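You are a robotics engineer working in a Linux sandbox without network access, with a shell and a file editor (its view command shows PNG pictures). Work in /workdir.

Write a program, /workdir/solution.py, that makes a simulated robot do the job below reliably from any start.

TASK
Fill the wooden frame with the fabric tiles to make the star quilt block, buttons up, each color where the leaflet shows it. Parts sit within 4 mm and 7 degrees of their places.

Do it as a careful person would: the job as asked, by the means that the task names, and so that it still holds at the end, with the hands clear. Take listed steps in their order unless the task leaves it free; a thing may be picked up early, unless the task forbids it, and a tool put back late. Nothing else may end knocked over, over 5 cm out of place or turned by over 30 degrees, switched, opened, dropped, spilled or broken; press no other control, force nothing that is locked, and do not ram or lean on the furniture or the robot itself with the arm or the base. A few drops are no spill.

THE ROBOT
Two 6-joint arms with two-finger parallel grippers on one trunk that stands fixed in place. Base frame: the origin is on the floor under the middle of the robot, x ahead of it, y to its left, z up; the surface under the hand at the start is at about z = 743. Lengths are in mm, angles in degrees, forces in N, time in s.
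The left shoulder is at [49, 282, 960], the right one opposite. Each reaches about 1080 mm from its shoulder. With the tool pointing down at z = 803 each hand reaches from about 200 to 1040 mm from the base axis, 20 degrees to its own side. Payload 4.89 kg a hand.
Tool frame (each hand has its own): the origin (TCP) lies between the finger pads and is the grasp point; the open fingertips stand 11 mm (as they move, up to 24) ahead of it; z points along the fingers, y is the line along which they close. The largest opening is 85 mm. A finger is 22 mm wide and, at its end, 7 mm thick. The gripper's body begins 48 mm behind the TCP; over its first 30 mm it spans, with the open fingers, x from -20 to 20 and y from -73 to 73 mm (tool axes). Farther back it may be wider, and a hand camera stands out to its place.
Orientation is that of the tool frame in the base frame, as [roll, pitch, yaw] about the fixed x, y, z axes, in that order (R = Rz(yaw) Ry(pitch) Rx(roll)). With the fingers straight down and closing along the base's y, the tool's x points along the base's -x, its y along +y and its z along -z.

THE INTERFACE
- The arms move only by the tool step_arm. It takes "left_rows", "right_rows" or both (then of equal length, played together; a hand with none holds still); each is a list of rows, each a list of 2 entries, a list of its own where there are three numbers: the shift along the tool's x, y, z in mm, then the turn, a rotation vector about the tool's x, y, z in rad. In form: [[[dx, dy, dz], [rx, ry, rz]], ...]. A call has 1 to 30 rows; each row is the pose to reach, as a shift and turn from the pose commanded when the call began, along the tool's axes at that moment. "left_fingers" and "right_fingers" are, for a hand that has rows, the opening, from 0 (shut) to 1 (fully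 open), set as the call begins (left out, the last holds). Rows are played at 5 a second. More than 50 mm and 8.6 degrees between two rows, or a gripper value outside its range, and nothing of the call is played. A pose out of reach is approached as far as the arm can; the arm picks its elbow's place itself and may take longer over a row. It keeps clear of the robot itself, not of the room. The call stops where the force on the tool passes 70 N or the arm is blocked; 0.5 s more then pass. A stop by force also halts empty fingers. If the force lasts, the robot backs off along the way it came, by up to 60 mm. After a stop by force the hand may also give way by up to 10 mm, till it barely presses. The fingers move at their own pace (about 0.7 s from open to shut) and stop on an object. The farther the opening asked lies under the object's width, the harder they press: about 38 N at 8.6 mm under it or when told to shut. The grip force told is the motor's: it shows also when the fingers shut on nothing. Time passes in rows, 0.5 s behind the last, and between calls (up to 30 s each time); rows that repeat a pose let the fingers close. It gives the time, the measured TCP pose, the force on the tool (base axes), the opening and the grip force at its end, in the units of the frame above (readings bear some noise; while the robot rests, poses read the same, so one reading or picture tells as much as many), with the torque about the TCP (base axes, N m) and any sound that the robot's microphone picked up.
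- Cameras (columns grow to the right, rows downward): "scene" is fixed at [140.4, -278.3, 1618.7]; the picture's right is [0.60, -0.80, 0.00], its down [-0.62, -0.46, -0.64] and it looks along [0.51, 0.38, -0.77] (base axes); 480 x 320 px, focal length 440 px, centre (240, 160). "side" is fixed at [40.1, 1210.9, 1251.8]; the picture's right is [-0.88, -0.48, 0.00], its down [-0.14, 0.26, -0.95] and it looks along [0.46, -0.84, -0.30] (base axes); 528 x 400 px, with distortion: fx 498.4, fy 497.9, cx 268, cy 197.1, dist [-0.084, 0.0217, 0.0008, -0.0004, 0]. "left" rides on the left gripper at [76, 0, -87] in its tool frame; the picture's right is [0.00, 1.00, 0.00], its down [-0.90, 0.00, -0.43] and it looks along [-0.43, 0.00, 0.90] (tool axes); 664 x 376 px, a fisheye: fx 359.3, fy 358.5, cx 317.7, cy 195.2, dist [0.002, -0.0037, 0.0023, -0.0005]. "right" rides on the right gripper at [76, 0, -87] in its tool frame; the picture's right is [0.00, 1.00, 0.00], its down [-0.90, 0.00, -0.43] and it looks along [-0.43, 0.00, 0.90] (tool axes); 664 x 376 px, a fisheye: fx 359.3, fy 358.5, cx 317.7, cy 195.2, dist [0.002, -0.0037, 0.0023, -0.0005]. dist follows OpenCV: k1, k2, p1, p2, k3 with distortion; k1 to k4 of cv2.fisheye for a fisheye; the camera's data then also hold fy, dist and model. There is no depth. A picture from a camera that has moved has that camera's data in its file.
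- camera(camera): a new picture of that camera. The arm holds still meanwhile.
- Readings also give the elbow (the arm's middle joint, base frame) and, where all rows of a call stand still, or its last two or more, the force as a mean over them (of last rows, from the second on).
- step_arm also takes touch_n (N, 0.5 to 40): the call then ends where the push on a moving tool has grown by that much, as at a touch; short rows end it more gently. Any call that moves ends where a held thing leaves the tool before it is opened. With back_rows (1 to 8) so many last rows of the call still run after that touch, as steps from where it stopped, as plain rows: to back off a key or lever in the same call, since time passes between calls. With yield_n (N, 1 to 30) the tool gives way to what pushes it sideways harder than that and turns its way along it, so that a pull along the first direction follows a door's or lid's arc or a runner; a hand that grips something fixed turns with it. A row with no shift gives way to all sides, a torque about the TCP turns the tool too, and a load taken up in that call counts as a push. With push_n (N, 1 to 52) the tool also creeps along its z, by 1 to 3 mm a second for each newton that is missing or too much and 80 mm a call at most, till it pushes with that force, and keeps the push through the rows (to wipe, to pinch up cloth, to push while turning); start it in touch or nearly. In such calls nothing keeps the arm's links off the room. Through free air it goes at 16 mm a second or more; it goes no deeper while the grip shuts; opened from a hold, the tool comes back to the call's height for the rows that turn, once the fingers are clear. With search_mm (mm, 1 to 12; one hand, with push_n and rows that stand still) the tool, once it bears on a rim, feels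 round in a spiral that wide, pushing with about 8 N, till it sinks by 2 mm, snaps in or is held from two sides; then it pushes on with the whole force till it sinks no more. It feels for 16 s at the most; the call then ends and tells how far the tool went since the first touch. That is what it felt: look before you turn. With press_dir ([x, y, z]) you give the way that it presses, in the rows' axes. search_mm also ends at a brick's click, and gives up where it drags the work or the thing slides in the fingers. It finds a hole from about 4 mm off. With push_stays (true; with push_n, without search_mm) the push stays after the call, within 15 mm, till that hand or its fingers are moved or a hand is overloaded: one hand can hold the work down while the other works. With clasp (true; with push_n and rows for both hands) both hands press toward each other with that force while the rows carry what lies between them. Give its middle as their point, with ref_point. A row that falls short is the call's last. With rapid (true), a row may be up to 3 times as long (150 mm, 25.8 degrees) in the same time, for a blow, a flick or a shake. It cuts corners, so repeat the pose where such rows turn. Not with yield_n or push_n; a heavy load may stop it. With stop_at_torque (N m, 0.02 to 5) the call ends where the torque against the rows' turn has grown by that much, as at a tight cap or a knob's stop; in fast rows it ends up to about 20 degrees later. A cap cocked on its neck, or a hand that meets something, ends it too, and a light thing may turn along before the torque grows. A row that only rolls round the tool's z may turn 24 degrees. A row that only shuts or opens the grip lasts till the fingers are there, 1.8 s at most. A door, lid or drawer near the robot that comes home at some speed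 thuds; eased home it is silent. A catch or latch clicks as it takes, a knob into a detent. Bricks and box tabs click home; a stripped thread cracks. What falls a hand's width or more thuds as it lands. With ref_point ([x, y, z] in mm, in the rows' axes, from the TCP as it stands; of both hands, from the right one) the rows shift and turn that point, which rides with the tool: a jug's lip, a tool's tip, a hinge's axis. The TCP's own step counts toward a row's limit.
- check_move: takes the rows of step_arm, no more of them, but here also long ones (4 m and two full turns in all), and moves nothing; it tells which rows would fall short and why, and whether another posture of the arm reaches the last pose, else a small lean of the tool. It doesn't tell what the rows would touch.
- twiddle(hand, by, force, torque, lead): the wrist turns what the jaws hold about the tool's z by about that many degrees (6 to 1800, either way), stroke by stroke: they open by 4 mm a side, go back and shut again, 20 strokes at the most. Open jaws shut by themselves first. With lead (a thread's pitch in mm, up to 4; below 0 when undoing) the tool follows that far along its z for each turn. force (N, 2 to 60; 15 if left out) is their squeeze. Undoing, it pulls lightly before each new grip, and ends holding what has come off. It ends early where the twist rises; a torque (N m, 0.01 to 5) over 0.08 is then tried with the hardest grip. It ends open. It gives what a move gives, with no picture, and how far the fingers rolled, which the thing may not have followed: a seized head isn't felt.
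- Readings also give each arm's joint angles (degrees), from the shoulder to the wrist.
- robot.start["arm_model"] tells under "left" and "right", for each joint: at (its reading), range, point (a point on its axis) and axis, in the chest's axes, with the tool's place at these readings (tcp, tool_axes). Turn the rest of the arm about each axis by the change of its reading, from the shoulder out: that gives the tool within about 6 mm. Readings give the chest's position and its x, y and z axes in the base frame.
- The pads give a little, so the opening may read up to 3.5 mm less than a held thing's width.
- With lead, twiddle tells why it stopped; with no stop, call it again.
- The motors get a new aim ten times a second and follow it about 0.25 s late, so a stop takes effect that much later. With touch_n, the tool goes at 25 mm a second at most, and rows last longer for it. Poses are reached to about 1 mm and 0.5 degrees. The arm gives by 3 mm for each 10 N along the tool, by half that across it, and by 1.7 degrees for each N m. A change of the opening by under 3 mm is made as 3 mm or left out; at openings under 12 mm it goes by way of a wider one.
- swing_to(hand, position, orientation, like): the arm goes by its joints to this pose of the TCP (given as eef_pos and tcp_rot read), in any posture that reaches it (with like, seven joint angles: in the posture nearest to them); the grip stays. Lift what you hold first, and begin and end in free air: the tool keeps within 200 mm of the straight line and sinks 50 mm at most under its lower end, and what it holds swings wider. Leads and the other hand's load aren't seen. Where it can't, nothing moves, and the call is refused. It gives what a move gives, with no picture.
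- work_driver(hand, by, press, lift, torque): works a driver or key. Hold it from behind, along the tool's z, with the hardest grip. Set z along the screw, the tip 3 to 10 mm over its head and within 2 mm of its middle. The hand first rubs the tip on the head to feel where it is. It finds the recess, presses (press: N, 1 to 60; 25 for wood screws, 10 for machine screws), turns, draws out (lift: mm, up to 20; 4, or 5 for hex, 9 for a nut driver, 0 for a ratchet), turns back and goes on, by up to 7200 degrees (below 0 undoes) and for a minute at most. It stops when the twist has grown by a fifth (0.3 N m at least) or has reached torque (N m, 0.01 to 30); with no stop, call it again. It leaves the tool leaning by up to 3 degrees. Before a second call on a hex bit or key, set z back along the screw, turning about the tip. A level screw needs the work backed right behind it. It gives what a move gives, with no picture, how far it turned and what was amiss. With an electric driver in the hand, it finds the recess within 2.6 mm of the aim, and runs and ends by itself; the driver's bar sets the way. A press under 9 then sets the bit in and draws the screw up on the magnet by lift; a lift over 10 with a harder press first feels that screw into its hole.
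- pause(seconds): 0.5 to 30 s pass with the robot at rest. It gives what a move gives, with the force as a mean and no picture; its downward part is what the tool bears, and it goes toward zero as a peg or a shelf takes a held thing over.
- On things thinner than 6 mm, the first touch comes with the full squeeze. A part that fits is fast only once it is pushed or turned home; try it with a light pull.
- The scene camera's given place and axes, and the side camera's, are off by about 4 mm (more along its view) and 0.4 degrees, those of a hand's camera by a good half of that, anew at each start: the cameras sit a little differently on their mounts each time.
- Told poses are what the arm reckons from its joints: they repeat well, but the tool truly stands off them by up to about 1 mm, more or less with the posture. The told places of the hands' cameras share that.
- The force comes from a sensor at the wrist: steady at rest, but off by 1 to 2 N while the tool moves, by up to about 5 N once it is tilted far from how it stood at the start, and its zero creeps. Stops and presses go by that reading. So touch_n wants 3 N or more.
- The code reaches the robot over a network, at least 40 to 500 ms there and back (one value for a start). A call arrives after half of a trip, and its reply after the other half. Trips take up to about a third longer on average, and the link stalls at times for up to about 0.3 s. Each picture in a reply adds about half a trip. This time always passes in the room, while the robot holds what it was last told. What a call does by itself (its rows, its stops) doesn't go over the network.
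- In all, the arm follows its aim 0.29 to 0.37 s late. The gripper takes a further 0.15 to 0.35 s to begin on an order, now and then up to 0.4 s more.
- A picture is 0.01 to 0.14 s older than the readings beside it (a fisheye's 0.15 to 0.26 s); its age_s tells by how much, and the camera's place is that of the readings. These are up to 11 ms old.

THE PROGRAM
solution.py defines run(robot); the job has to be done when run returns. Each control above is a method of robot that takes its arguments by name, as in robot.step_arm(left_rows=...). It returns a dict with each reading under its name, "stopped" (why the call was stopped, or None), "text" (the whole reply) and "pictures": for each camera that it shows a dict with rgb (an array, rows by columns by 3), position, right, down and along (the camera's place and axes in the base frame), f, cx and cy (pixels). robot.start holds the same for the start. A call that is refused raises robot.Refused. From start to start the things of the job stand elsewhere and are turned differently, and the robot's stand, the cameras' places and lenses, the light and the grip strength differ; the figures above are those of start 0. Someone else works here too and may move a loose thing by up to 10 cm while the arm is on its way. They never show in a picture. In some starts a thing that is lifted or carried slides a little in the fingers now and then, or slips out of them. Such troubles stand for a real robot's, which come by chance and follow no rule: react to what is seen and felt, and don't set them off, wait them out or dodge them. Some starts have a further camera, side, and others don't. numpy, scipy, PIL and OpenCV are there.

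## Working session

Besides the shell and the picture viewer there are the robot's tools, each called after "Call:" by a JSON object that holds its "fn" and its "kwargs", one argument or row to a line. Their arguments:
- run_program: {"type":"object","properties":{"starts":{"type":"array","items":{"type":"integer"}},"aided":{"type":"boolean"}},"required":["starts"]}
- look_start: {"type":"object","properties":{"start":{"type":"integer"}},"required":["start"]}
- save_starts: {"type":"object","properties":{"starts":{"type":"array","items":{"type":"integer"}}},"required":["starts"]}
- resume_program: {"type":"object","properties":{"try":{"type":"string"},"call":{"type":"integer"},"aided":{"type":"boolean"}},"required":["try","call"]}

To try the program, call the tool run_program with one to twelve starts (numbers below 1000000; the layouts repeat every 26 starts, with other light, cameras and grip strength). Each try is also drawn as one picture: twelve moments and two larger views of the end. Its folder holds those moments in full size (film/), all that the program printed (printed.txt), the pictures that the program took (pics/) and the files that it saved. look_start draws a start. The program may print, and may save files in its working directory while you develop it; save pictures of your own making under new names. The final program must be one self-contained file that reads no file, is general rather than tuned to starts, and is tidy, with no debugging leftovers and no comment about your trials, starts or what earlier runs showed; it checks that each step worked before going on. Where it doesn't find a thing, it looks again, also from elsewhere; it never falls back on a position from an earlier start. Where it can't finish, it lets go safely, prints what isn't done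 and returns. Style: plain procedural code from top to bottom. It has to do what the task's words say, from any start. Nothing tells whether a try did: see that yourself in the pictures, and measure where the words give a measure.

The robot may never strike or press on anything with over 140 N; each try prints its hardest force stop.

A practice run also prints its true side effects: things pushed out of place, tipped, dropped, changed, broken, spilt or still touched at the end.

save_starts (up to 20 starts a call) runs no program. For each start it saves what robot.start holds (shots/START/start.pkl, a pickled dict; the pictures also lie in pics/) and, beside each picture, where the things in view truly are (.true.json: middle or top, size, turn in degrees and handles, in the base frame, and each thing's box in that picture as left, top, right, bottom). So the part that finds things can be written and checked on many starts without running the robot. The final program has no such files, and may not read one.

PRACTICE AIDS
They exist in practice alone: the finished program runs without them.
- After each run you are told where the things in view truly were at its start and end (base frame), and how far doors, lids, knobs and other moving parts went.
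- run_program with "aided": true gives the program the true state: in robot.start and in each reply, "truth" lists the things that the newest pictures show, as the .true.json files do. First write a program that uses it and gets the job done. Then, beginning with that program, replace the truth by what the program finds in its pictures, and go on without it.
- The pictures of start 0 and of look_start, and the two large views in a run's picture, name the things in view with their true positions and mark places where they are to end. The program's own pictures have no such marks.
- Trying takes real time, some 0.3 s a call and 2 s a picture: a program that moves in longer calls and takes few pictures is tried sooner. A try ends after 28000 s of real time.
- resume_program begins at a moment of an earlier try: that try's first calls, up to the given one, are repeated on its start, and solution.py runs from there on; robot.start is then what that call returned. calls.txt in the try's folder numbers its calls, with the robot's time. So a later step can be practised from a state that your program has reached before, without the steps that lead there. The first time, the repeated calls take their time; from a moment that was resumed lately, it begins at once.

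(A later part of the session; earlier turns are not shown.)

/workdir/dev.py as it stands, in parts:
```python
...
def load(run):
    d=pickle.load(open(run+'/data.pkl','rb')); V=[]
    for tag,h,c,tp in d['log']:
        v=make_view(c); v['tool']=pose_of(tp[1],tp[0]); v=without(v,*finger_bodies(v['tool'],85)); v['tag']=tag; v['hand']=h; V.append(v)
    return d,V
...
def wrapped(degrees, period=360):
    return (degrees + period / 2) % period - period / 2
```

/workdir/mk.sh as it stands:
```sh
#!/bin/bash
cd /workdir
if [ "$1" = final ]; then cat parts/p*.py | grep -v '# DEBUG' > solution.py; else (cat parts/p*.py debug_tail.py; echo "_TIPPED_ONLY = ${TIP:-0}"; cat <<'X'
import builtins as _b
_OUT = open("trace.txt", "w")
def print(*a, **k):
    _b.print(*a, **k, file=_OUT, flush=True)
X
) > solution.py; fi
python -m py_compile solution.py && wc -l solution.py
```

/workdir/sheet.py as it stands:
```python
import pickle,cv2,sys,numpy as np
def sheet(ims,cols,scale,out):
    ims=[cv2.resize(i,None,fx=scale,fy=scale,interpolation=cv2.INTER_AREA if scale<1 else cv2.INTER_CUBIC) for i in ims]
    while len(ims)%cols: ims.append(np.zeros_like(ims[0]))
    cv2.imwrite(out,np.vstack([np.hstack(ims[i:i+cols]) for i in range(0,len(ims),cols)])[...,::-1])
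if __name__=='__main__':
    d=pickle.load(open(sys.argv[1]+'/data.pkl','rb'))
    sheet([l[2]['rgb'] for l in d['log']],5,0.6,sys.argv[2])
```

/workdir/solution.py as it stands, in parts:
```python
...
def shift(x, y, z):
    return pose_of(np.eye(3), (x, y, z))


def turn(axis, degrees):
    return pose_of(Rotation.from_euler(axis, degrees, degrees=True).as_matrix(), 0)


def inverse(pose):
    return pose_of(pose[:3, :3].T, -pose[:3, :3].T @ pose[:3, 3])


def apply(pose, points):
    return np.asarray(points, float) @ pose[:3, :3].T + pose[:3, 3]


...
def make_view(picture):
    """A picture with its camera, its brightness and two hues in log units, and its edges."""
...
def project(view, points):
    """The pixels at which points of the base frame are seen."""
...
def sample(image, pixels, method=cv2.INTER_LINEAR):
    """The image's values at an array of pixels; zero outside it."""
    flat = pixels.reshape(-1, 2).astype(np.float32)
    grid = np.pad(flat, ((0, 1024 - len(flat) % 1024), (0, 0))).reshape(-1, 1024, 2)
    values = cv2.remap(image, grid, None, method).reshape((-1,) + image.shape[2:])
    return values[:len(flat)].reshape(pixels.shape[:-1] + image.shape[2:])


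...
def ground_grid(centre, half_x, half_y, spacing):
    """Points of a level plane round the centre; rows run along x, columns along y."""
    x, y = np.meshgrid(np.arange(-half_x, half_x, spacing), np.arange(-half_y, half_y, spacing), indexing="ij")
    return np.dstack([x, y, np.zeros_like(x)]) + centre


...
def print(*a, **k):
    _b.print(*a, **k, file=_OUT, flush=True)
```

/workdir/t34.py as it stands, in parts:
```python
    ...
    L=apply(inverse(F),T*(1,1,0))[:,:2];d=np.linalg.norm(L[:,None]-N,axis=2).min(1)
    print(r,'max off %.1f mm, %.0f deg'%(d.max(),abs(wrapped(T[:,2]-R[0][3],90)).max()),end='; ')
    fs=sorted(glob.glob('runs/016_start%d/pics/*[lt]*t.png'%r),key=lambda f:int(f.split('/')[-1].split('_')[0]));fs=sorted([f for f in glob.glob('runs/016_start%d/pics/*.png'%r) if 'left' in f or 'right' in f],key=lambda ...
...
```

Call:
{"fn": "run_program", "kwargs": {
  "starts": [128,134,135,145]
}}

```text
start 128: the program ran to its end; ended at 569 s after 314 calls; force stops 0; side effects: none; picture: runs/019_start128/film.png
truly, at the start (base frame, mm): block frame middle [706.0, 159.0, 753.0], turned -91.0 degrees; large square tile middle [842.0, 447.0, 757.0], turned -139.0 degrees; small square tile middle [833.0, 339.0, 757.0], turned -52.0 degrees; small square tile middle [566.0, 512.0, 757.0], turned -160.0 degrees; small square tile middle [519.0, -173.0, 747.0], turned 34.0 degrees; small square tile middle [729.0, -219.0, 757.0], turned -75.0 degrees; large triangle tile middle [639.0, 343.0, 757.0], turned 24.0 degrees; large triangle tile middle [686.0, 470.0, 757.0], turned -95.0 degrees; large triangle tile middle [808.0, -32.0, 757.0], turned -88.0 degrees; large triangle tile middle [539.0, -14.0, 747.0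], turned 129.0 degrees; small triangle tile middle [741.0, 329.0, 757.0], turned 4.0 degrees; small triangle tile middle [643.0, -4.0, 757.0], turned 38.0 degrees; small triangle tile middle [791.0, -101.0, 757.0], turned 81.0 degrees; small triangle tile middle [630.0, -109.0, 757.0], turned 3.0 degrees; small triangle tile middle [539.0, 282.0, 747.0], turned 4.0 degrees; small triangle tile middle [742.0, -16.0, 757.0], turned -97.0 degrees
truly, at the end (base frame, mm): block frame middle [706.0, 160.0, 753.0], turned -91.0 degrees; large square tile middle [708.0, 160.0, 765.0], turned 180.0 degrees; small square tile middle [774.0, 91.0, 765.0], turned -91.0 degrees; small square tile middle [640.0, 228.0, 765.0], turned 180.0 degrees; small square tile middle [775.0, 227.0, 765.0], turned 89.0 degrees; small square tile middle [638.0, 93.0, 765.0], turned -1.0 degrees; large triangle tile middle [706.0, 228.0, 765.0], turned -1.0 degrees; large triangle tile middle [775.0, 159.0, 765.0], turned -91.0 degrees; large triangle tile middle [707.0, 91.0, 765.0], turned 179.0 degrees; large triangle tile middle [638.0, 160.0, 765.0], turned 89.0 degrees; small triangle tile middle [775.0, 181.0, 765.0], turned -91.0 degrees; small triangle tile middle [640.0, 138.0, 765.0], turned 90.0 degrees; small triangle tile middle [729.0, 91.0, 765.0], turned 180.0 degrees; small triangle tile middle [685.0, 227.0, 765.0], turned -1.0 degrees; small triangle tile middle [774.0, 136.0, 765.0], turned 0.0 degrees; small triangle tile middle [684.0, 92.0, 765.0], turned -91.0 degrees

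start 134: the program ran to its end; ended at 574 s after 310 calls; force stops 0; side effects: none; picture: runs/019_start134/film.png
truly, at the start (base frame, mm): block frame middle [818.0, 127.0, 764.0], turned -89.0 degrees; large square tile middle [901.0, 401.0, 767.0], turned 66.0 degrees; small square tile middle [915.0, 297.0, 767.0], turned -83.0 degrees; small square tile middle [652.0, 394.0, 764.0], turned 126.0 degrees; small square tile middle [731.0, -208.0, 767.0], turned -146.0 degrees; small square tile middle [816.0, -199.0, 767.0], turned -164.0 degrees; large triangle tile middle [728.0, 294.0, 767.0], turned 146.0 degrees; large triangle tile middle [788.0, 437.0, 767.0], turned -93.0 degrees; large triangle tile middle [926.0, -61.0, 767.0], turned -86.0 degrees; large triangle tile middle [686.0, -122.0, 767.0], turned -176.0 degrees; small triangle tile middle [848.0, 298.0, 767.0], turned 6.0 degrees; small triangle tile middle [609.0, -33.0, 757.0], turned 166.0 degrees; small triangle tile middle [910.0, -131.0, 767.0], turned 83.0 degrees; small triangle tile middle [742.0, -32.0, 767.0], turned 113.0 degrees; small triangle tile middle [605.0, 309.0, 757.0], turned 123.0 degrees; small triangle tile middle [859.0, -47.0, 767.0], turned -95.0 degrees
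truly, at the end (base frame, mm): block frame middle [818.0, 127.0, 764.0], turned -89.0 degrees; large square tile middle [819.0, 127.0, 775.0], turned 91.0 degrees; small square tile middle [885.0, 197.0, 775.0], turned -89.0 degrees; small square tile middle [749.0, 194.0, 775.0], turned 91.0 degrees; small square tile middle [887.0, 61.0, 775.0], turned -89.0 degrees; small square tile middle [751.0, 58.0, 775.0], turned -179.0 degrees; large triangle tile middle [750.0, 126.0, 775.0], turned 91.0 degrees; large triangle tile middle [816.0, 195.0, 775.0], turned 1.0 degrees; large triangle tile middle [820.0, 59.0, 775.0], turned -179.0 degrees; large triangle tile middle [886.0, 129.0, 775.0], turned -89.0 degrees; small triangle tile middle [794.0, 195.0, 775.0], turned 1.0 degrees; small triangle tile middle [886.0, 152.0, 775.0], turned -89.0 degrees; small triangle tile middle [751.0, 104.0, 775.0], turned 91.0 degrees; small triangle tile middle [842.0, 61.0, 775.0], turned -179.0 degrees; small triangle tile middle [841.0, 196.0, 775.0], turned 91.0 degrees; small triangle tile middle [887.0, 106.0, 775.0], turned 1.0 degrees

start 135: the program ran to its end; ended at 503 s after 303 calls; force stops 0; side effects: none; picture: runs/019_start135/film.png
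truly, at the start (base frame, mm): block frame middle [801.0, 228.0, 752.0], turned -90.0 degrees; large square tile middle [933.0, 589.0, 756.0], turned -84.0 degrees; small square tile middle [902.0, 395.0, 756.0], turned -84.0 degrees; small square tile middle [671.0, 589.0, 756.0], turned 29.0 degrees; small square tile middle [706.0, 11.0, 756.0], turned 179.0 degrees; small square tile middle [829.0, -107.0, 756.0], turned -97.0 degrees; large triangle tile middle [596.0, 365.0, 746.0], turned 172.0 degrees; large triangle tile middle [779.0, 538.0, 756.0], turned -94.0 degrees; large triangle tile middle [904.0, 37.0, 756.0], turned -87.0 degrees; large triangle tile middle [714.0, -144.0, 756.0], turned -64.0 degrees; small triangle tile middle [836.0, 398.0, 756.0], turned 5.0 degrees; small triangle tile middle [602.0, -119.0, 746.0], turned -165.0 degrees; small triangle tile middle [887.0, -32.0, 756.0], turned 82.0 degrees; small triangle tile middle [630.0, 29.0, 751.0], turned 42.0 degrees; small triangle tile middle [773.0, 442.0, 756.0], turned -82.0 degrees; small triangle tile middle [838.0, 53.0, 756.0], turned -96.0 degrees
truly, at the end (base frame, mm): block frame middle [801.0, 228.0, 752.0], turned -90.0 degrees; large square tile middle [801.0, 228.0, 764.0], turned -91.0 degrees; small square tile middle [734.0, 296.0, 764.0], turned -91.0 degrees; small square tile middle [869.0, 159.0, 764.0], turned 0.0 degrees; small square tile middle [870.0, 295.0, 764.0], turned 180.0 degrees; small square tile middle [733.0, 161.0, 764.0], turned -91.0 degrees; large triangle tile middle [733.0, 228.0, 764.0], turned 89.0 degrees; large triangle tile middle [800.0, 160.0, 764.0], turned 180.0 degrees; large triangle tile middle [870.0, 228.0, 764.0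], turned -90.0 degrees; large triangle tile middle [802.0, 296.0, 764.0], turned 0.0 degrees; small triangle tile middle [779.0, 296.0, 764.0], turned 0.0 degrees; small triangle tile middle [869.0, 251.0, 764.0], turned -91.0 degrees; small triangle tile middle [734.0, 206.0, 764.0], turned 89.0 degrees; small triangle tile middle [824.0, 160.0, 764.0], turned 180.0 degrees; small triangle tile middle [734.0, 251.0, 764.0], turned 179.0 degrees; small triangle tile middle [868.0, 204.0, 764.0], turned 0.0 degrees

start 145: the program ran to its end; ended at 647 s after 347 calls; force stops 0; side effects: none; picture: runs/019_start145/film.png
truly, at the start (base frame, mm): block frame middle [772.0, 102.0, 762.0], turned -92.0 degrees; large square tile middle [915.0, 409.0, 766.0], turned 126.0 degrees; small square tile middle [895.0, 278.0, 766.0], turned -26.0 degrees; small square tile middle [594.0, 371.0, 756.0], turned -43.0 degrees; small square tile middle [596.0, -11.0, 761.0], turned -167.0 degrees; small square tile middle [743.0, -271.0, 766.0], turned -111.0 degrees; large triangle tile middle [620.0, 281.0, 763.0], turned -175.0 degrees; large triangle tile middle [759.0, 413.0, 766.0], turned -96.0 degrees; large triangle tile middle [869.0, -92.0, 766.0], turned -89.0 degrees; large triangle tile middle [622.0, -280.0, 766.0], turned 165.0 degrees; small triangle tile middle [811.0, 270.0, 766.0], turned 3.0 degrees; small triangle tile middle [577.0, -140.0, 756.0], turned 142.0 degrees; small triangle tile middle [835.0, -262.0, 766.0], turned 131.0 degrees; small triangle tile middle [684.0, -147.0, 766.0], turned 106.0 degrees; small triangle tile middle [749.0, 317.0, 766.0], turned -84.0 degrees; small triangle tile middle [754.0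, -69.0, 766.0], turned -112.0 degrees
truly, at the end (base frame, mm): block frame middle [772.0, 102.0, 762.0], turned -92.0 degrees; large square tile middle [773.0, 102.0, 774.0], turned 88.0 degrees; small square tile middle [842.0, 167.0, 774.0], turned -2.0 degrees; small square tile middle [706.0, 172.0, 774.0], turned -93.0 degrees; small square tile middle [837.0, 31.0, 774.0], turned 178.0 degrees; small square tile middle [701.0, 36.0, 774.0], turned -92.0 degrees; large triangle tile middle [704.0, 103.0, 774.0], turned 88.0 degrees; large triangle tile middle [775.0, 170.0, 774.0], turned -2.0 degrees; large triangle tile middle [770.0, 33.0, 774.0], turned 178.0 degrees; large triangle tile middle [840.0, 100.0, 774.0], turned -92.0 degrees; small triangle tile middle [752.0, 170.0, 774.0], turned -2.0 degrees; small triangle tile middle [840.0, 123.0, 774.0], turned -92.0 degrees; small triangle tile middle [792.0, 34.0, 774.0], turned 178.0 degrees; small triangle tile middle [705.0, 81.0, 774.0], turned 88.0 degrees; small triangle tile middle [705.0, 126.0, 774.0], turned 178.0 degrees; small triangle tile middle [839.0, 77.0, 774.0], turned -1.0 degrees
```

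```bash
cd /workdir && python rep.py 128 134 135 145; grep -o ' frame \[.*' runs/019_start128/trace.txt | tr -s ' ' | tr '\n' ';'; cp -r parts parts_020; ./mk.sh final; awk 'length>120' solution.py; grep -n -i 'debug\|start [0-9]\|pickle\|open(' solution.py; python -m pyflakes solution.py 2>&1 | head; cp solution.py solution_020.py
```

```text
128 t=526 plans=18 final off 1.8 yaw 0.8 sup 0.56 con 0.35 | b#64:held(-3 -3.6 0.3 0.75) b#73:held(-0.2 -0.1 -3.5 0.54)
134 t=537 plans=19 final off 1.5 yaw 2.3 sup 0.62 con 0.26 | r#54:w0.0
135 t=471 plans=19 final off 1.2 yaw 0.9 sup 0.71 con 0.26 | r#48:pre-0.00
145 t=609 plans=23 final off 1.6 yaw 0.9 sup 0.73 con 0.34 | c#39:w0.0 c#59:held(-0 -0.2 2.4 0.5) #85:shift blue right 14.4
 frame [-0.15 -0.09 0.1 ] 0.96; frame [0.38 0.36 0.09] 1.04; frame [-0.76 0.15 0.01] 1.04; frame [ 0.15 -0.92 0.07] 1.01; frame [0.69 0.63 0.04] 1.03; frame [-0.97 0.54 -0.09] 1.03; frame [ 0.26 -0.82 -0.22] 0.88; frame [0.69 0.04 0.13] 1.04; frame [-0.48 0. -0.06] 0.85; frame [0.78 0.46 0.17] 1.05; frame [ 1. -0.21 0.01] 0.95; frame [-1.13 0.07 -0.2 ] 0.93; frame [0.1 0.04 0.22] 1.01; frame [-0.84 -0.59 -0.06] 1.05; frame [0.2 0.5 0.11] 1.02; frame [-0.3 -0.01 -0.23] 0.79; frame [ 0.72 -0.21 -0.01] 1.1; frame [-0.48 0.21 0.17] 1.02;1337 solution.py
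python3.13: No module named pyflakes
```

Call:
{"fn": "run_program", "kwargs": {
  "starts": [158,159,162,171,173,179,137,138,139,140,141,142]
}}

```text
start 158: the program ran to its end; ended at 644 s after 317 calls; force stops 0; side effects: none; picture: runs/020_start158/film.png
truly, at the start (base frame, mm): block frame middle [870.0, 69.0, 762.0], turned -97.0 degrees; large square tile middle [998.0, 340.0, 765.0], turned -140.0 degrees; small square tile middle [989.0, 223.0, 765.0], turned -91.0 degrees; small square tile middle [842.0, 408.0, 765.0], turned -115.0 degrees; small square tile middle [773.0, -133.0, 765.0], turned 35.0 degrees; small square tile middle [824.0, -297.0, 765.0], turned -48.0 degrees; large triangle tile middle [688.0, 264.0, 755.0], turned 5.0 degrees; large triangle tile middle [706.0, 388.0, 755.0], turned -90.0 degrees; large triangle tile middle [950.0, -133.0, 765.0], turned -94.0 degrees; large triangle tile middle [656.0, -285.0, 755.0], turned 118.0 degrees; small triangle tile middle [923.0, 233.0, 765.0], turned -2.0 degrees; small triangle tile middle [683.0, -33.0, 755.0], turned -33.0 degrees; small triangle tile middle [925.0, -200.0, 765.0], turned 75.0 degrees; small triangle tile middle [625.0, -165.0, 755.0], turned 78.0 degrees; small triangle tile middle [866.0, 285.0, 765.0], turned -89.0 degrees; small triangle tile middle [886.0, -110.0, 765.0], turned -103.0 degrees
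truly, at the end (base frame, mm): block frame middle [870.0, 69.0, 762.0], turned -97.0 degrees; large square tile middle [871.0, 68.0, 773.0], turned 173.0 degrees; small square tile middle [929.0, -7.0, 773.0], turned -97.0 degrees; small square tile middle [811.0, 144.0, 773.0], turned -97.0 degrees; small square tile middle [945.0, 128.0, 773.0], turned 83.0 degrees; small square tile middle [795.0, 10.0, 773.0], turned -7.0 degrees; large triangle tile middle [878.0, 136.0, 773.0], turned -7.0 degrees; large triangle tile middle [937.0, 60.0, 773.0], turned -97.0 degrees; large triangle tile middle [862.0, 1.0, 773.0], turned 173.0 degrees; large triangle tile middle [802.0, 78.0, 773.0], turned 83.0 degrees; small triangle tile middle [855.0, 139.0, 773.0], turned -7.0 degrees; small triangle tile middle [940.0, 83.0, 773.0], turned -97.0 degrees; small triangle tile middle [885.0, -1.0, 773.0], turned 173.0 degrees; small triangle tile middle [799.0, 55.0, 773.0], turned 83.0 degrees; small triangle tile middle [901.0, 133.0, 773.0], turned 83.0 degrees; small triangle tile middle [840.0, 4.0, 773.0], turned -97.0 degrees
The star block is laid.

start 159: the program ran to its end; ended at 583 s after 349 calls; force stops 0; side effects: none; picture: runs/020_start159/film.png
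truly, at the start (base frame, mm): block frame middle [752.0, -9.0, 761.0], turned -95.0 degrees; large square tile middle [928.0, 293.0, 764.0], turned -73.0 degrees; small square tile middle [896.0, 130.0, 765.0], turned -171.0 degrees; small square tile middle [603.0, 276.0, 755.0], turned 176.0 degrees; small square tile middle [638.0, -171.0, 765.0], turned -91.0 degrees; small square tile middle [708.0, -369.0, 765.0], turned -74.0 degrees; large triangle tile middle [667.0, 198.0, 765.0], turned 81.0 degrees; large triangle tile middle [692.0, 338.0, 765.0], turned 66.0 degrees; large triangle tile middle [840.0, -207.0, 765.0], turned -92.0 degrees; large triangle tile middle [614.0, -378.0, 765.0], turned -85.0 degrees; small triangle tile middle [799.0, 157.0, 765.0], turned 0.0 degrees; small triangle tile middle [572.0, -149.0, 760.0], turned 3.0 degrees; small triangle tile middle [895.0, -346.0, 741.0], turned -109.0 degrees; small triangle tile middle [537.0, -267.0, 755.0], turned 70.0 degrees; small triangle tile middle [740.0, 207.0, 765.0], turned -87.0 degrees; small triangle tile middle [775.0, -187.0, 765.0], turned -101.0 degrees
truly, at the end (base frame, mm): block frame middle [752.0, -9.0, 761.0], turned -95.0 degrees; large square tile middle [753.0, -10.0, 773.0], turned -95.0 degrees; small square tile middle [689.0, 64.0, 773.0], turned 175.0 degrees; small square tile middle [825.0, 53.0, 773.0], turned 175.0 degrees; small square tile middle [678.0, -72.0, 773.0], turned -95.0 degrees; small square tile middle [814.0, -83.0, 773.0], turned -95.0 degrees; large triangle tile middle [684.0, -4.0, 773.0], turned 85.0 degrees; large triangle tile middle [757.0, 59.0, 773.0], turned -5.0 degrees; large triangle tile middle [746.0, -77.0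, 773.0], turned 176.0 degrees; large triangle tile middle [820.0, -14.0, 773.0], turned -95.0 degrees; small triangle tile middle [822.0, 8.0, 773.0], turned -94.0 degrees; small triangle tile middle [735.0, 61.0, 773.0], turned -4.0 degrees; small triangle tile middle [769.0, -79.0, 773.0], turned 176.0 degrees; small triangle tile middle [683.0, -28.0, 773.0], turned 85.0 degrees; small triangle tile middle [686.0, 19.0, 773.0], turned 175.0 degrees; small triangle tile middle [723.0, -75.0, 773.0], turned -94.0 degrees
A green tile could not be taken where it was seen; looking again.
The star block is laid.

start 162: the program ran to its end; ended at 698 s after 350 calls; force stops 0; side effects: none; picture: runs/020_start162/film.png
truly, at the start (base frame, mm): block frame middle [847.0, 139.0, 768.0], turned -96.0 degrees; large square tile middle [996.0, 482.0, 771.0], turned 170.0 degrees; small square tile middle [999.0, 327.0, 771.0], turned 150.0 degrees; small square tile middle [788.0, 495.0, 771.0], turned 131.0 degrees; small square tile middle [679.0, 38.0, 768.0], turned 177.0 degrees; small square tile middle [790.0, -194.0, 771.0], turned 90.0 degrees; large triangle tile middle [695.0, 352.0, 764.0], turned 17.0 degrees; large triangle tile middle [869.0, 462.0, 771.0], turned -120.0 degrees; large triangle tile middle [932.0, -61.0, 771.0], turned -93.0 degrees; large triangle tile middle [634.0, -190.0, 761.0], turned 42.0 degrees; small triangle tile middle [898.0, 305.0, 771.0], turned -1.0 degrees; small triangle tile middle [798.0, -27.0, 771.0], turned -104.0 degrees; small triangle tile middle [908.0, -128.0, 771.0], turned 76.0 degrees; small triangle tile middle [647.0, -53.0, 768.0], turned -171.0 degrees; small triangle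 tile middle [800.0, 320.0, 771.0], turned -46.0 degrees; small triangle tile middle [868.0, -39.0, 771.0], turned -102.0 degrees
truly, at the end (base frame, mm): block frame middle [848.0, 139.0, 768.0], turned -96.0 degrees; large square tile middle [848.0, 140.0, 779.0], turned 174.0 degrees; small square tile middle [922.0, 200.0, 779.0], turned 174.0 degrees; small square tile middle [908.0, 65.0, 779.0], turned 84.0 degrees; small square tile middle [787.0, 214.0, 779.0], turned 174.0 degrees; small square tile middle [773.0, 78.0, 779.0], turned 84.0 degrees; large triangle tile middle [855.0, 207.0, 779.0], turned -6.0 degrees; large triangle tile middle [915.0, 133.0, 779.0], turned -96.0 degrees; large triangle tile middle [842.0, 71.0, 779.0], turned 174.0 degrees; large triangle tile middle [780.0, 146.0, 779.0], turned 84.0 degrees; small triangle tile middle [833.0, 209.0, 779.0], turned -6.0 degrees; small triangle tile middle [917.0, 155.0, 779.0], turned -96.0 degrees; small triangle tile middle [779.0, 123.0, 779.0], turned 84.0 degrees; small triangle tile middle [863.0, 71.0, 779.0], turned 174.0 degrees; small triangle tile middle [878.0, 205.0, 779.0], turned 85.0 degrees; small triangle tile middle [782.0, 169.0, 779.0], turned 174.0 degrees
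A blue tile needs a new grip; it will be taken up again.
The star block is laid.

start 171: the program ran to its end; ended at 667 s after 376 calls; force stops 0; side effects: none; picture: runs/020_start171/film.png
truly, at the start (base frame, mm): block frame middle [772.0, 102.0, 763.0], turned -92.0 degrees; large square tile middle [915.0, 409.0, 767.0], turned 126.0 degrees; small square tile middle [895.0, 278.0, 767.0], turned -26.0 degrees; small square tile middle [594.0, 371.0, 757.0], turned -43.0 degrees; small square tile middle [596.0, -11.0, 762.0], turned -167.0 degrees; small square tile middle [743.0, -271.0, 767.0], turned -111.0 degrees; large triangle tile middle [620.0, 281.0, 765.0], turned -175.0 degrees; large triangle tile middle [759.0, 413.0, 767.0], turned -96.0 degrees; large triangle tile middle [869.0, -92.0, 767.0], turned -89.0 degrees; large triangle tile middle [622.0, -280.0, 767.0], turned 165.0 degrees; small triangle tile middle [811.0, 270.0, 767.0], turned 3.0 degrees; small triangle tile middle [577.0, -140.0, 757.0], turned 142.0 degrees; small triangle tile middle [835.0, -262.0, 767.0], turned 131.0 degrees; small triangle tile middle [684.0, -147.0, 767.0], turned 106.0 degrees; small triangle tile middle [749.0, 317.0, 767.0], turned -84.0 degrees; small triangle tile middle [754.0, -69.0, 767.0], turned -112.0 degrees
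truly, at the end (base frame, mm): block frame middle [772.0, 102.0, 763.0], turned -92.0 degrees; large square tile middle [772.0, 102.0, 775.0], turned 88.0 degrees; small square tile middle [842.0, 167.0, 775.0], turned -2.0 degrees; small square tile middle [837.0, 31.0, 775.0], turned -92.0 degrees; small square tile middle [706.0, 172.0, 775.0], turned 178.0 degrees; small square tile middle [701.0, 36.0, 775.0], turned -92.0 degrees; large triangle tile middle [704.0, 103.0, 775.0], turned 88.0 degrees; large triangle tile middle [774.0, 170.0, 775.0], turned -2.0 degrees; large triangle tile middle [770.0, 34.0, 775.0], turned 178.0 degrees; large triangle tile middle [840.0, 99.0, 775.0], turned -92.0 degrees; small triangle tile middle [751.0, 171.0, 775.0], turned -2.0 degrees; small triangle tile middle [841.0, 123.0, 775.0], turned -92.0 degrees; small triangle tile middle [792.0, 33.0, 775.0], turned 178.0 degrees; small triangle tile middle [704.0, 81.0, 775.0], turned 88.0 degrees; small triangle tile middle [706.0, 127.0, 775.0], turned 177.0 degrees; small triangle tile middle [838.0, 77.0, 775.0], turned -2.0 degrees
A cream tile could not be taken where it was seen; looking again.
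A cream tile needs a new grip; it will be taken up again.
The star block is laid.

start 173: the program ran to its end; ended at 716 s after 390 calls; force stops 0; side effects: none; picture: runs/020_start173/film.png
truly, at the start (base frame, mm): block frame middle [774.0, 148.0, 766.0], turned -96.0 degrees; large square tile middle [955.0, 414.0, 769.0], turned -29.0 degrees; small square tile middle [902.0, 284.0, 770.0], turned -52.0 degrees; small square tile middle [676.0, 422.0, 770.0], turned -71.0 degrees; small square tile middle [621.0, 8.0, 770.0], turned 36.0 degrees; small square tile middle [706.0, -187.0, 770.0], turned 118.0 degrees; large triangle tile middle [577.0, 335.0, 760.0], turned -91.0 degrees; large triangle tile middle [832.0, 510.0, 770.0], turned 178.0 degrees; large triangle tile middle [857.0, -53.0, 770.0], turned -93.0 degrees; large triangle tile middle [599.0, -83.0, 770.0], turned -131.0 degrees; small triangle tile middle [826.0, 313.0, 770.0], turned -1.0 degrees; small triangle tile middle [695.0, -5.0, 770.0], turned 124.0 degrees; small triangle tile middle [833.0, -120.0, 770.0], turned 76.0 degrees; small triangle tile middle [723.0, -91.0, 770.0], turned -16.0 degrees; small triangle tile middle [768.0, 364.0, 770.0], turned -88.0 degrees; small triangle tile middle [793.0, -30.0, 770.0], turned -102.0 degrees
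truly, at the end (base frame, mm): block frame middle [774.0, 148.0, 766.0], turned -96.0 degrees; large square tile middle [776.0, 148.0, 778.0], turned -6.0 degrees; small square tile middle [835.0, 72.0, 778.0], turned -96.0 degrees; small square tile middle [850.0, 208.0, 778.0], turned -96.0 degrees; small square tile middle [715.0, 223.0, 778.0], turned 83.0 degrees; small square tile middle [699.0, 88.0, 778.0], turned 174.0 degrees; large triangle tile middle [782.0, 216.0, 778.0], turned -6.0 degrees; large triangle tile middle [707.0, 155.0, 778.0], turned 84.0 degrees; large triangle tile middle [768.0, 80.0, 778.0], turned 174.0 degrees; large triangle tile middle [842.0, 140.0, 778.0], turned -96.0 degrees; small triangle tile middle [845.0, 163.0, 778.0], turned -96.0 degrees; small triangle tile middle [789.0, 78.0, 778.0], turned 174.0 degrees; small triangle tile middle [706.0, 132.0, 778.0], turned 83.0 degrees; small triangle tile middle [760.0, 217.0, 778.0], turned -6.0 degrees; small triangle tile middle [711.0, 178.0, 778.0], turned 173.0 degrees; small triangle tile middle [840.0, 118.0, 778.0], turned -6.0 degrees
A green tile could not be taken where it was seen; looking again.
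A green tile needs a new grip; it will be taken up again.
The star block is laid.

start 179: the program ran to its end; ended at 744 s after 375 calls; force stops 0; side effects: none; picture: runs/020_start179/film.png
truly, at the start (base frame, mm): block frame middle [808.0, 161.0, 767.0], turned -94.0 degrees; large square tile middle [899.0, 495.0, 771.0], turned -168.0 degrees; small square tile middle [924.0, 349.0, 771.0], turned -125.0 degrees; small square tile middle [694.0, 437.0, 771.0], turned -12.0 degrees; small square tile middle [596.0, -82.0, 761.0], turned -152.0 degrees; small square tile middle [775.0, -173.0, 771.0], turned 64.0 degrees; large triangle tile middle [603.0, 310.0, 761.0], turned -107.0 degrees; large triangle tile middle [801.0, 489.0, 771.0], turned 81.0 degrees; large triangle tile middle [897.0, -37.0, 771.0], turned -91.0 degrees; large triangle tile middle [617.0, 48.0, 761.0], turned 113.0 degrees; small triangle tile middle [855.0, 328.0, 771.0], turned 1.0 degrees; small triangle tile middle [717.0, -52.0, 771.0], turned 144.0 degrees; small triangle tile middle [875.0, -105.0, 771.0], turned 78.0 degrees; small triangle tile middle [598.0, -195.0, 761.0], turned 141.0 degrees; small triangle tile middle [795.0, 377.0, 771.0], turned -86.0 degrees; small triangle tile middle [833.0, -16.0, 771.0], turned -100.0 degrees
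truly, at the end (base frame, mm): block frame middle [808.0, 161.0, 767.0], turned -94.0 degrees; large square tile middle [807.0, 161.0, 779.0], turned 175.0 degrees; small square tile middle [871.0, 88.0, 779.0], turned 176.0 degrees; small square tile middle [746.0, 234.0, 779.0], turned -5.0 degrees; small square tile middle [881.0, 224.0, 779.0], turned -94.0 degrees; small square tile middle [735.0, 99.0, 779.0], turned 86.0 degrees; large triangle tile middle [876.0, 155.0, 779.0], turned -94.0 degrees; large triangle tile middle [815.0, 229.0, 779.0], turned -4.0 degrees; large triangle tile middle [804.0, 93.0, 779.0], turned 175.0 degrees; large triangle tile middle [740.0, 166.0, 779.0], turned 86.0 degrees; small triangle tile middle [792.0, 231.0, 779.0], turned -4.0 degrees; small triangle tile middle [827.0, 91.0, 779.0], turned 176.0 degrees; small triangle tile middle [739.0, 144.0, 779.0], turned 85.0 degrees; small triangle tile middle [878.0, 179.0, 779.0], turned -95.0 degrees; small triangle tile middle [742.0, 189.0, 779.0], turned 175.0 degrees; small triangle tile middle [875.0, 133.0, 779.0], turned -4.0 degrees
The star block is laid.

start 137: the program ran to its end; ended at 576 s after 289 calls; force stops 0; side effects: none; picture: runs/020_start137/film.png
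truly, at the start (base frame, mm): block frame middle [793.0, 46.0, 756.0], turned -92.0 degrees; large square tile middle [935.0, 377.0, 760.0], turned 65.0 degrees; small square tile middle [923.0, 244.0, 760.0], turned -78.0 degrees; small square tile middle [675.0, 353.0, 760.0], turned -78.0 degrees; small square tile middle [744.0, -251.0, 760.0], turned 117.0 degrees; small square tile middle [797.0, -325.0, 760.0], turned 65.0 degrees; large triangle tile middle [659.0, 258.0, 760.0], turned -160.0 degrees; large triangle tile middle [798.0, 415.0, 760.0], turned 137.0 degrees; large triangle tile middle [892.0, -147.0, 760.0], turned -89.0 degrees; large triangle tile middle [662.0, -290.0, 760.0], turned 65.0 degrees; small triangle tile middle [831.0, 214.0, 760.0], turned 3.0 degrees; small triangle tile middle [602.0, -112.0, 750.0], turned -70.0 degrees; small triangle tile middle [874.0, -216.0, 760.0], turned 80.0 degrees; small triangle tile middle [582.0, -189.0, 750.0], turned 123.0 degrees; small triangle tile middle [769.0, 260.0, 760.0], turned -84.0 degrees; small triangle tile middle [827.0, -130.0, 760.0], turned -98.0 degrees
truly, at the end (base frame, mm): block frame middle [793.0, 46.0, 756.0], turned -92.0 degrees; large square tile middle [794.0, 46.0, 768.0], turned -2.0 degrees; small square tile middle [860.0, -24.0, 768.0], turned -92.0 degrees; small square tile middle [863.0, 112.0, 768.0], turned -92.0 degrees; small square tile middle [728.0, 116.0, 768.0], turned 178.0 degrees; small square tile middle [724.0, -20.0, 768.0], turned 89.0 degrees; large triangle tile middle [793.0, -23.0, 768.0], turned 178.0 degrees; large triangle tile middle [796.0, 114.0, 768.0], turned -2.0 degrees; large triangle tile middle [862.0, 45.0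, 768.0], turned -92.0 degrees; large triangle tile middle [726.0, 48.0, 768.0], turned 88.0 degrees; small triangle tile middle [772.0, 114.0, 768.0], turned -2.0 degrees; small triangle tile middle [862.0, 67.0, 768.0], turned -92.0 degrees; small triangle tile middle [725.0, 25.0, 768.0], turned 89.0 degrees; small triangle tile middle [815.0, -22.0, 768.0], turned 179.0 degrees; small triangle tile middle [817.0, 113.0, 768.0], turned 88.0 degrees; small triangle tile middle [769.0, -21.0, 768.0], turned -91.0 degrees
The star block is laid.

start 138: the program ran to its end; ended at 539 s after 310 calls; force stops 0; side effects: none; picture: runs/020_start138/film.png
truly, at the start (base frame, mm): block frame middle [760.0, 156.0, 756.0], turned -92.0 degrees; large square tile middle [910.0, 444.0, 760.0], turned -101.0 degrees; small square tile middle [898.0, 316.0, 760.0], turned 158.0 degrees; small square tile middle [592.0, 430.0, 750.0], turned -152.0 degrees; small square tile middle [710.0, -214.0, 760.0], turned -67.0 degrees; small square tile middle [778.0, -179.0, 760.0], turned -99.0 degrees; large triangle tile middle [598.0, 326.0, 754.0], turned -26.0 degrees; large triangle tile middle [697.0, 511.0, 760.0], turned -10.0 degrees; large triangle tile middle [857.0, -37.0, 760.0], turned -89.0 degrees; large triangle tile middle [544.0, 24.0, 750.0], turned -58.0 degrees; small triangle tile middle [799.0, 325.0, 760.0], turned 3.0 degrees; small triangle tile middle [694.0, -44.0, 760.0], turned -113.0 degrees; small triangle tile middle [838.0, -106.0, 760.0], turned 80.0 degrees; small triangle tile middle [568.0, -76.0, 750.0], turned 94.0 degrees; small triangle tile middle [711.0, 364.0, 760.0], turned 41.0 degrees; small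 triangle tile middle [792.0, -20.0, 760.0], turned -98.0 degrees
truly, at the end (base frame, mm): block frame middle [760.0, 156.0, 756.0], turned -92.0 degrees; large square tile middle [760.0, 157.0, 768.0], turned -92.0 degrees; small square tile middle [831.0, 222.0, 768.0], turned 178.0 degrees; small square tile middle [826.0, 86.0, 768.0], turned 178.0 degrees; small square tile middle [690.0, 91.0, 768.0], turned -2.0 degrees; small square tile middle [694.0, 227.0, 768.0], turned -92.0 degrees; large triangle tile middle [692.0, 160.0, 768.0], turned 88.0 degrees; large triangle tile middle [763.0, 224.0, 768.0], turned -2.0 degrees; large triangle tile middle [758.0, 89.0, 768.0], turned 178.0 degrees; large triangle tile middle [828.0, 154.0, 768.0], turned -92.0 degrees; small triangle tile middle [739.0, 226.0, 768.0], turned -2.0 degrees; small triangle tile middle [829.0, 178.0, 768.0], turned -93.0 degrees; small triangle tile middle [692.0, 137.0, 768.0], turned 88.0 degrees; small triangle tile middle [781.0, 87.0, 768.0], turned 178.0 degrees; small triangle tile middle [786.0, 224.0, 768.0], turned 88.0 degrees; small triangle tile middle [693.0, 181.0, 768.0], turned 178.0 degrees
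A green tile could not be taken where it was seen; looking again.
The star block is laid.

start 139: the program ran to its end; ended at 571 s after 321 calls; force stops 0; side effects: none; picture: runs/020_start139/film.png
truly, at the start (base frame, mm): block frame middle [724.0, 161.0, 753.0], turned -95.0 degrees; large square tile middle [876.0, 424.0, 757.0], turned 92.0 degrees; small square tile middle [859.0, 304.0, 757.0], turned 128.0 degrees; small square tile middle [599.0, 507.0, 754.0], turned -117.0 degrees; small square tile middle [545.0, 27.0, 752.0], turned 2.0 degrees; small square tile middle [735.0, -208.0, 757.0], turned 60.0 degrees; large triangle tile middle [551.0, 378.0, 749.0], turned -154.0 degrees; large triangle tile middle [745.0, 522.0, 757.0], turned -114.0 degrees; large triangle tile middle [811.0, -37.0, 757.0], turned -92.0 degrees; large triangle tile middle [648.0, -186.0, 757.0], turned -91.0 degrees; small triangle tile middle [772.0, 328.0, 757.0], turned 0.0 degrees; small triangle tile middle [526.0, -38.0, 747.0], turned -15.0 degrees; small triangle tile middle [832.0, -128.0, 757.0], turned 80.0 degrees; small triangle tile middle [679.0, -78.0, 757.0], turned -15.0 degrees; small triangle tile middle [713.0, 377.0, 757.0], turned -87.0 degrees; small triangle tile middle [747.0, -16.0, 757.0], turned -101.0 degrees
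truly, at the end (base frame, mm): block frame middle [724.0, 161.0, 753.0], turned -95.0 degrees; large square tile middle [725.0, 162.0, 765.0], turned 85.0 degrees; small square tile middle [786.0, 88.0, 765.0], turned 85.0 degrees; small square tile middle [662.0, 235.0, 765.0], turned -95.0 degrees; small square tile middle [797.0, 223.0, 765.0], turned -6.0 degrees; small square tile middle [650.0, 99.0, 765.0], turned 85.0 degrees; large triangle tile middle [656.0, 166.0, 765.0], turned 85.0 degrees; large triangle tile middle [792.0, 155.0, 765.0], turned -95.0 degrees; large triangle tile middle [719.0, 93.0, 765.0], turned 175.0 degrees; large triangle tile middle [729.0, 229.0, 765.0], turned -5.0 degrees; small triangle tile middle [794.0, 178.0, 765.0], turned -95.0 degrees; small triangle tile middle [656.0, 144.0, 765.0], turned 85.0 degrees; small triangle tile middle [741.0, 92.0, 765.0], turned 175.0 degrees; small triangle tile middle [707.0, 231.0, 765.0], turned -5.0 degrees; small triangle tile middle [659.0, 190.0, 765.0], turned 175.0 degrees; small triangle tile middle [696.0, 95.0, 765.0], turned -95.0 degrees
The star block is laid.

start 140: the program ran to its end; ended at 517 s after 304 calls; force stops 0; side effects: none; picture: runs/020_start140/film.png
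truly, at the start (base frame, mm): block frame middle [775.0, 117.0, 762.0], turned -90.0 degrees; large square tile middle [870.0, 460.0, 766.0], turned -138.0 degrees; small square tile middle [876.0, 285.0, 766.0], turned -84.0 degrees; small square tile middle [602.0, 422.0, 761.0], turned -36.0 degrees; small square tile middle [589.0, 237.0, 756.0], turned 12.0 degrees; small square tile middle [816.0, -270.0, 765.0], turned -57.0 degrees; large triangle tile middle [675.0, 317.0, 766.0], turned 86.0 degrees; large triangle tile middle [752.0, 427.0, 766.0], turned -94.0 degrees; large triangle tile middle [883.0, -50.0, 766.0], turned -84.0 degrees; large triangle tile middle [731.0, -101.0, 766.0], turned -99.0 degrees; small triangle tile middle [809.0, 287.0, 766.0], turned 5.0 degrees; small triangle tile middle [599.0, -182.0, 756.0], turned -45.0 degrees; small triangle tile middle [910.0, -147.0, 766.0], turned 9.0 degrees; small triangle tile middle [591.0, -70.0, 756.0], turned -94.0 degrees; small triangle tile middle [746.0, 331.0, 766.0], turned -82.0 degrees; small triangle tile middle [813.0, -58.0, 766.0], turned -96.0 degrees
truly, at the end (base frame, mm): block frame middle [776.0, 117.0, 762.0], turned -90.0 degrees; large square tile middle [777.0, 117.0, 774.0], turned 180.0 degrees; small square tile middle [844.0, 185.0, 774.0], turned -90.0 degrees; small square tile middle [707.0, 49.0, 774.0], turned -90.0 degrees; small square tile middle [708.0, 185.0, 774.0], turned 0.0 degrees; small square tile middle [844.0, 49.0, 774.0], turned 90.0 degrees; large triangle tile middle [707.0, 117.0, 774.0], turned 90.0 degrees; large triangle tile middle [844.0, 118.0, 774.0], turned -90.0 degrees; large triangle tile middle [776.0, 49.0, 774.0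], turned 180.0 degrees; large triangle tile middle [777.0, 185.0, 774.0], turned 0.0 degrees; small triangle tile middle [753.0, 186.0, 774.0], turned 1.0 degrees; small triangle tile middle [844.0, 140.0, 774.0], turned -90.0 degrees; small triangle tile middle [707.0, 95.0, 774.0], turned 90.0 degrees; small triangle tile middle [799.0, 49.0, 774.0], turned -180.0 degrees; small triangle tile middle [799.0, 184.0, 774.0], turned 90.0 degrees; small triangle tile middle [844.0, 95.0, 774.0], turned 0.0 degrees
The star block is laid.

start 141: the program ran to its end; ended at 616 s after 304 calls; force stops 0; side effects: none; picture: runs/020_start141/film.png
truly, at the start (base frame, mm): block frame middle [843.0, 190.0, 767.0], turned -91.0 degrees; large square tile middle [954.0, 489.0, 771.0], turned 151.0 degrees; small square tile middle [955.0, 344.0, 771.0], turned 141.0 degrees; small square tile middle [698.0, 579.0, 768.0], turned 54.0 degrees; small square tile middle [644.0, 25.0, 761.0], turned 81.0 degrees; small square tile middle [858.0, -198.0, 769.0], turned -68.0 degrees; large triangle tile middle [771.0, 431.0, 771.0], turned 100.0 degrees; large triangle tile middle [820.0, 549.0, 771.0], turned 7.0 degrees; large triangle tile middle [944.0, -2.0, 771.0], turned -88.0 degrees; large triangle tile middle [724.0, -177.0, 771.0], turned 85.0 degrees; small triangle tile middle [879.0, 359.0, 771.0], turned 4.0 degrees; small triangle tile middle [629.0, -170.0, 761.0], turned 156.0 degrees; small triangle tile middle [926.0, -71.0, 771.0], turned 81.0 degrees; small triangle tile middle [653.0, -73.0, 761.0], turned -69.0 degrees; small triangle tile middle [654.0, 325.0, 761.0], turned 145.0 degrees; small triangle tile middle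 [821.0, -13.0, 771.0], turned 113.0 degrees
truly, at the end (base frame, mm): block frame middle [843.0, 190.0, 767.0], turned -91.0 degrees; large square tile middle [843.0, 190.0, 779.0], turned 179.0 degrees; small square tile middle [912.0, 257.0, 779.0], turned 179.0 degrees; small square tile middle [910.0, 120.0, 779.0], turned -91.0 degrees; small square tile middle [776.0, 259.0, 779.0], turned 89.0 degrees; small square tile middle [774.0, 123.0, 779.0], turned 90.0 degrees; large triangle tile middle [775.0, 190.0, 779.0], turned 89.0 degrees; large triangle tile middle [845.0, 258.0, 779.0], turned -1.0 degrees; large triangle tile middle [911.0, 189.0, 779.0], turned -91.0 degrees; large triangle tile middle [843.0, 122.0, 779.0], turned 179.0 degrees; small triangle tile middle [821.0, 258.0, 779.0], turned -1.0 degrees; small triangle tile middle [866.0, 122.0, 779.0], turned 179.0 degrees; small triangle tile middle [775.0, 169.0, 779.0], turned 89.0 degrees; small triangle tile middle [911.0, 211.0, 779.0], turned -91.0 degrees; small triangle tile middle [776.0, 214.0, 779.0], turned 179.0 degrees; small triangle tile middle [867.0, 257.0, 779.0], turned 89.0 degrees
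The star block is laid.

start 142: the program ran to its end; ended at 624 s after 295 calls; force stops 0; side effects: none; picture: runs/020_start142/film.png
truly, at the start (base frame, mm): block frame middle [775.0, 238.0, 767.0], turned -89.0 degrees; large square tile middle [913.0, 527.0, 771.0], turned -139.0 degrees; small square tile middle [873.0, 407.0, 771.0], turned -83.0 degrees; small square tile middle [641.0, 570.0, 771.0], turned -7.0 degrees; small square tile middle [694.0, -97.0, 771.0], turned -50.0 degrees; small square tile middle [767.0, -119.0, 771.0], turned 120.0 degrees; large triangle tile middle [591.0, 377.0, 761.0], turned 32.0 degrees; large triangle tile middle [728.0, 520.0, 771.0], turned 100.0 degrees; large triangle tile middle [881.0, 49.0, 771.0], turned -86.0 degrees; large triangle tile middle [594.0, -2.0, 761.0], turned 80.0 degrees; small triangle tile middle [806.0, 408.0, 771.0], turned 6.0 degrees; small triangle tile middle [745.0, 67.0, 771.0], turned -97.0 degrees; small triangle tile middle [865.0, -21.0, 771.0], turned 83.0 degrees; small triangle tile middle [596.0, -105.0, 761.0], turned -66.0 degrees; small triangle tile middle [706.0, 406.0, 771.0], turned 142.0 degrees; small triangle tile middle [815.0, 63.0, 771.0], turned -95.0 degrees
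truly, at the end (base frame, mm): block frame middle [775.0, 238.0, 767.0], turned -89.0 degrees; large square tile middle [775.0, 238.0, 779.0], turned -179.0 degrees; small square tile middle [844.0, 170.0, 779.0], turned -89.0 degrees; small square tile middle [842.0, 306.0, 779.0], turned 0.0 degrees; small square tile middle [707.0, 305.0, 779.0], turned 0.0 degrees; small square tile middle [708.0, 169.0, 779.0], turned -179.0 degrees; large triangle tile middle [775.0, 306.0, 779.0], turned 1.0 degrees; large triangle tile middle [707.0, 236.0, 779.0], turned 91.0 degrees; large triangle tile middle [843.0, 238.0, 779.0], turned -89.0 degrees; large triangle tile middle [776.0, 170.0, 779.0], turned -180.0 degrees; small triangle tile middle [753.0, 305.0, 779.0], turned 0.0 degrees; small triangle tile middle [799.0, 170.0, 779.0], turned -179.0 degrees; small triangle tile middle [708.0, 214.0, 779.0], turned 91.0 degrees; small triangle tile middle [843.0, 261.0, 779.0], turned -89.0 degrees; small triangle tile middle [798.0, 306.0, 779.0], turned 91.0 degrees; small triangle tile middle [707.0, 259.0, 779.0], turned -180.0 degrees
The star block is laid.
```

```bash
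cd /workdir && cat > t43.py <<'E'
from dev import *
import json,io,contextlib
from PIL import Image
END={158:"870 69 762 -97|871 68 173|929 -7 -97|811 144 -97|945 128 83|795 10 -7|878 136 -7|937 60 -97|862 1 173|802 78 83|855 139 -7|940 83 -97|885 -1 173|799 55 83|901 133 83|840 4 -97",
159:"752 -9 761 -95|753 -10 -95|689 64 175|825 53 175|678 -72 -95|814 -83 -95|684 -4 85|757 59 -5|746 -77 176|820 -14 -95|822 8 -94|735 61 -4|769 -79 176|683 -28 85|686 19 175|723 -75 -94",
162:"848 139 768 -96|848 140 174|922 200 174|908 65 84|787 214 174|773 78 84|855 207 -6|915 133 -96|842 71 174|780 146 84|833 209 -6|917 155 -96|779 123 84|863 71 174|878 205 85|782 169 174",
171:"772 102 763 -92|772 102 88|842 167 -2|837 31 -92|706 172 178|701 36 -92|704 103 88|774 170 -2|770 34 178|840 99 -92|751 171 -2|841 123 -92|792 33 178|704 81 88|706 127 177|838 77 -2",
173:"774 148 766 -96|776 148 -6|835 72 -96|850 208 -96|715 223 83|699 88 174|782 216 -6|707 155 84|768 80 174|842 140 -96|845 163 -96|789 78 174|706 132 83|760 217 -6|711 178 173|840 118 -6",
179:"808 161 767 -94|807 161 175|871 88 176|746 234 -5|881 224 -94|735 99 86|876 155 -94|815 229 -4|804 93 175|740 166 86|792 231 -4|827 91 176|739 144 85|878 179 -95|742 189 175|875 133 -4",
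137:"793 46 756 -92|794 46 -2|860 -24 -92|863 112 -92|728 116 178|724 -20 89|793 -23 178|796 114 -2|862 45 -92|726 48 88|772 114 -2|862 67 -92|725 25 89|815 -22 179|817 113 88|769 -21 -91",
138:"760 156 756 -92|760 157 -92|831 222 178|826 86 178|690 91 -2|694 227 -92|692 160 88|763 224 -2|758 89 178|828 154 -92|739 226 -2|829 178 -93|692 137 88|781 87 178|786 224 88|693 181 178",
139:"724 161 753 -95|725 162 85|786 88 85|662 235 -95|797 223 -6|650 99 85|656 166 85|792 155 -95|719 93 175|729 229 -5|794 178 -95|656 144 85|741 92 175|707 231 -5|659 190 175|696 95 -95",
140:"776 117 762 -90|777 117 180|844 185 -90|707 49 -90|708 185 0|844 49 90|707 117 90|844 118 -90|776 49 180|777 185 0|753 186 1|844 140 -90|707 95 90|799 49 -180|799 184 90|844 95 0",
141:"843 190 767 -91|843 190 179|912 257 179|910 120 -91|776 259 89|774 123 90|775 190 89|845 258 -1|911 189 -91|843 122 179|821 258 -1|866 122 179|775 169 89|911 211 -91|776 214 179|867 257 89",
142:"775 238 767 -89|775 238 -179|844 170 -89|842 306 0|707 305 0|708 169 -179|775 306 1|707 236 91|843 238 -89|776 170 -180|753 305 0|799 170 -179|708 214 91|843 261 -89|798 306 91|707 259 -180"}
N=np.array([apply(turn('z',a),(x,y,0))[:2] for a in range(0,360,90) for x,y in((0,0),(67.5,67.5),(0,67.5),(22.5,67.5),(-22.5,67.5))])
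ims=[]
def pic(f):
    p=json.load(open(f[:-3]+'json'));p['rgb']=np.array(Image.open(f).convert('RGB'));return make_view(p)
for r,s in END.items():
    R=[np.array(x.split(),float) for x in s.split('|')];F=shift(*R[0][:2],R[0][2]-9.5)@turn('z',R[0][3]+90);T=np.array(R[1:])
    L=apply(inverse(F),T*(1,1,0))[:,:2];d=np.linalg.norm(L[:,None]-N,axis=2).min(1)
    print(r,'max off %.1f mm, %.0f deg'%(d.max(),abs(wrapped(T[:,2]-R[0][3],90)).max()),end='; ')
    fs=sorted([f for f in glob.glob('runs/020_start%d/pics/*.png'%r) if 'left' in f or 'right' in f],key=lambda f:int(f.split('/')[-1].split('_')[0]))
    v=pic(fs[-2]);g=apply(F,ground_grid(np.array([0,0,23.]),120,120,1)[::-1,::-1]);im=sample(v['picture']['rgb'],project(v,g)).copy();cv2.putText(im,str(r),(2,14),0,.5,(0,0,255),2);ims.append(im)
    v=pic(fs[10]);P=F@shift(176,0,-10)@turn('y',-60)
    ims.append(sample(v['picture']['rgb'],project(v,apply(P,ground_grid(np.array([115,-120,0.]),96,96,.8)[::-1,::-1]))).copy())
sheet(ims,6,1.1,'v/b.png')
E
python t43.py; cmp solution.py solution_020.py && echo same
```

```text
158 max off 1.4 mm, 0 deg; 159 max off 2.5 mm, 1 deg; 162 max off 1.5 mm, 1 deg; 171 max off 1.5 mm, 1 deg; 173 max off 2.0 mm, 1 deg; 179 max off 2.4 mm, 1 deg; 137 max off 2.8 mm, 1 deg; 138 max off 2.0 mm, 1 deg; 139 max off 1.4 mm, 1 deg; 140 max off 1.6 mm, 1 deg; 141 max off 1.7 mm, 1 deg; 142 max off 1.7 mm, 1 deg; same
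```

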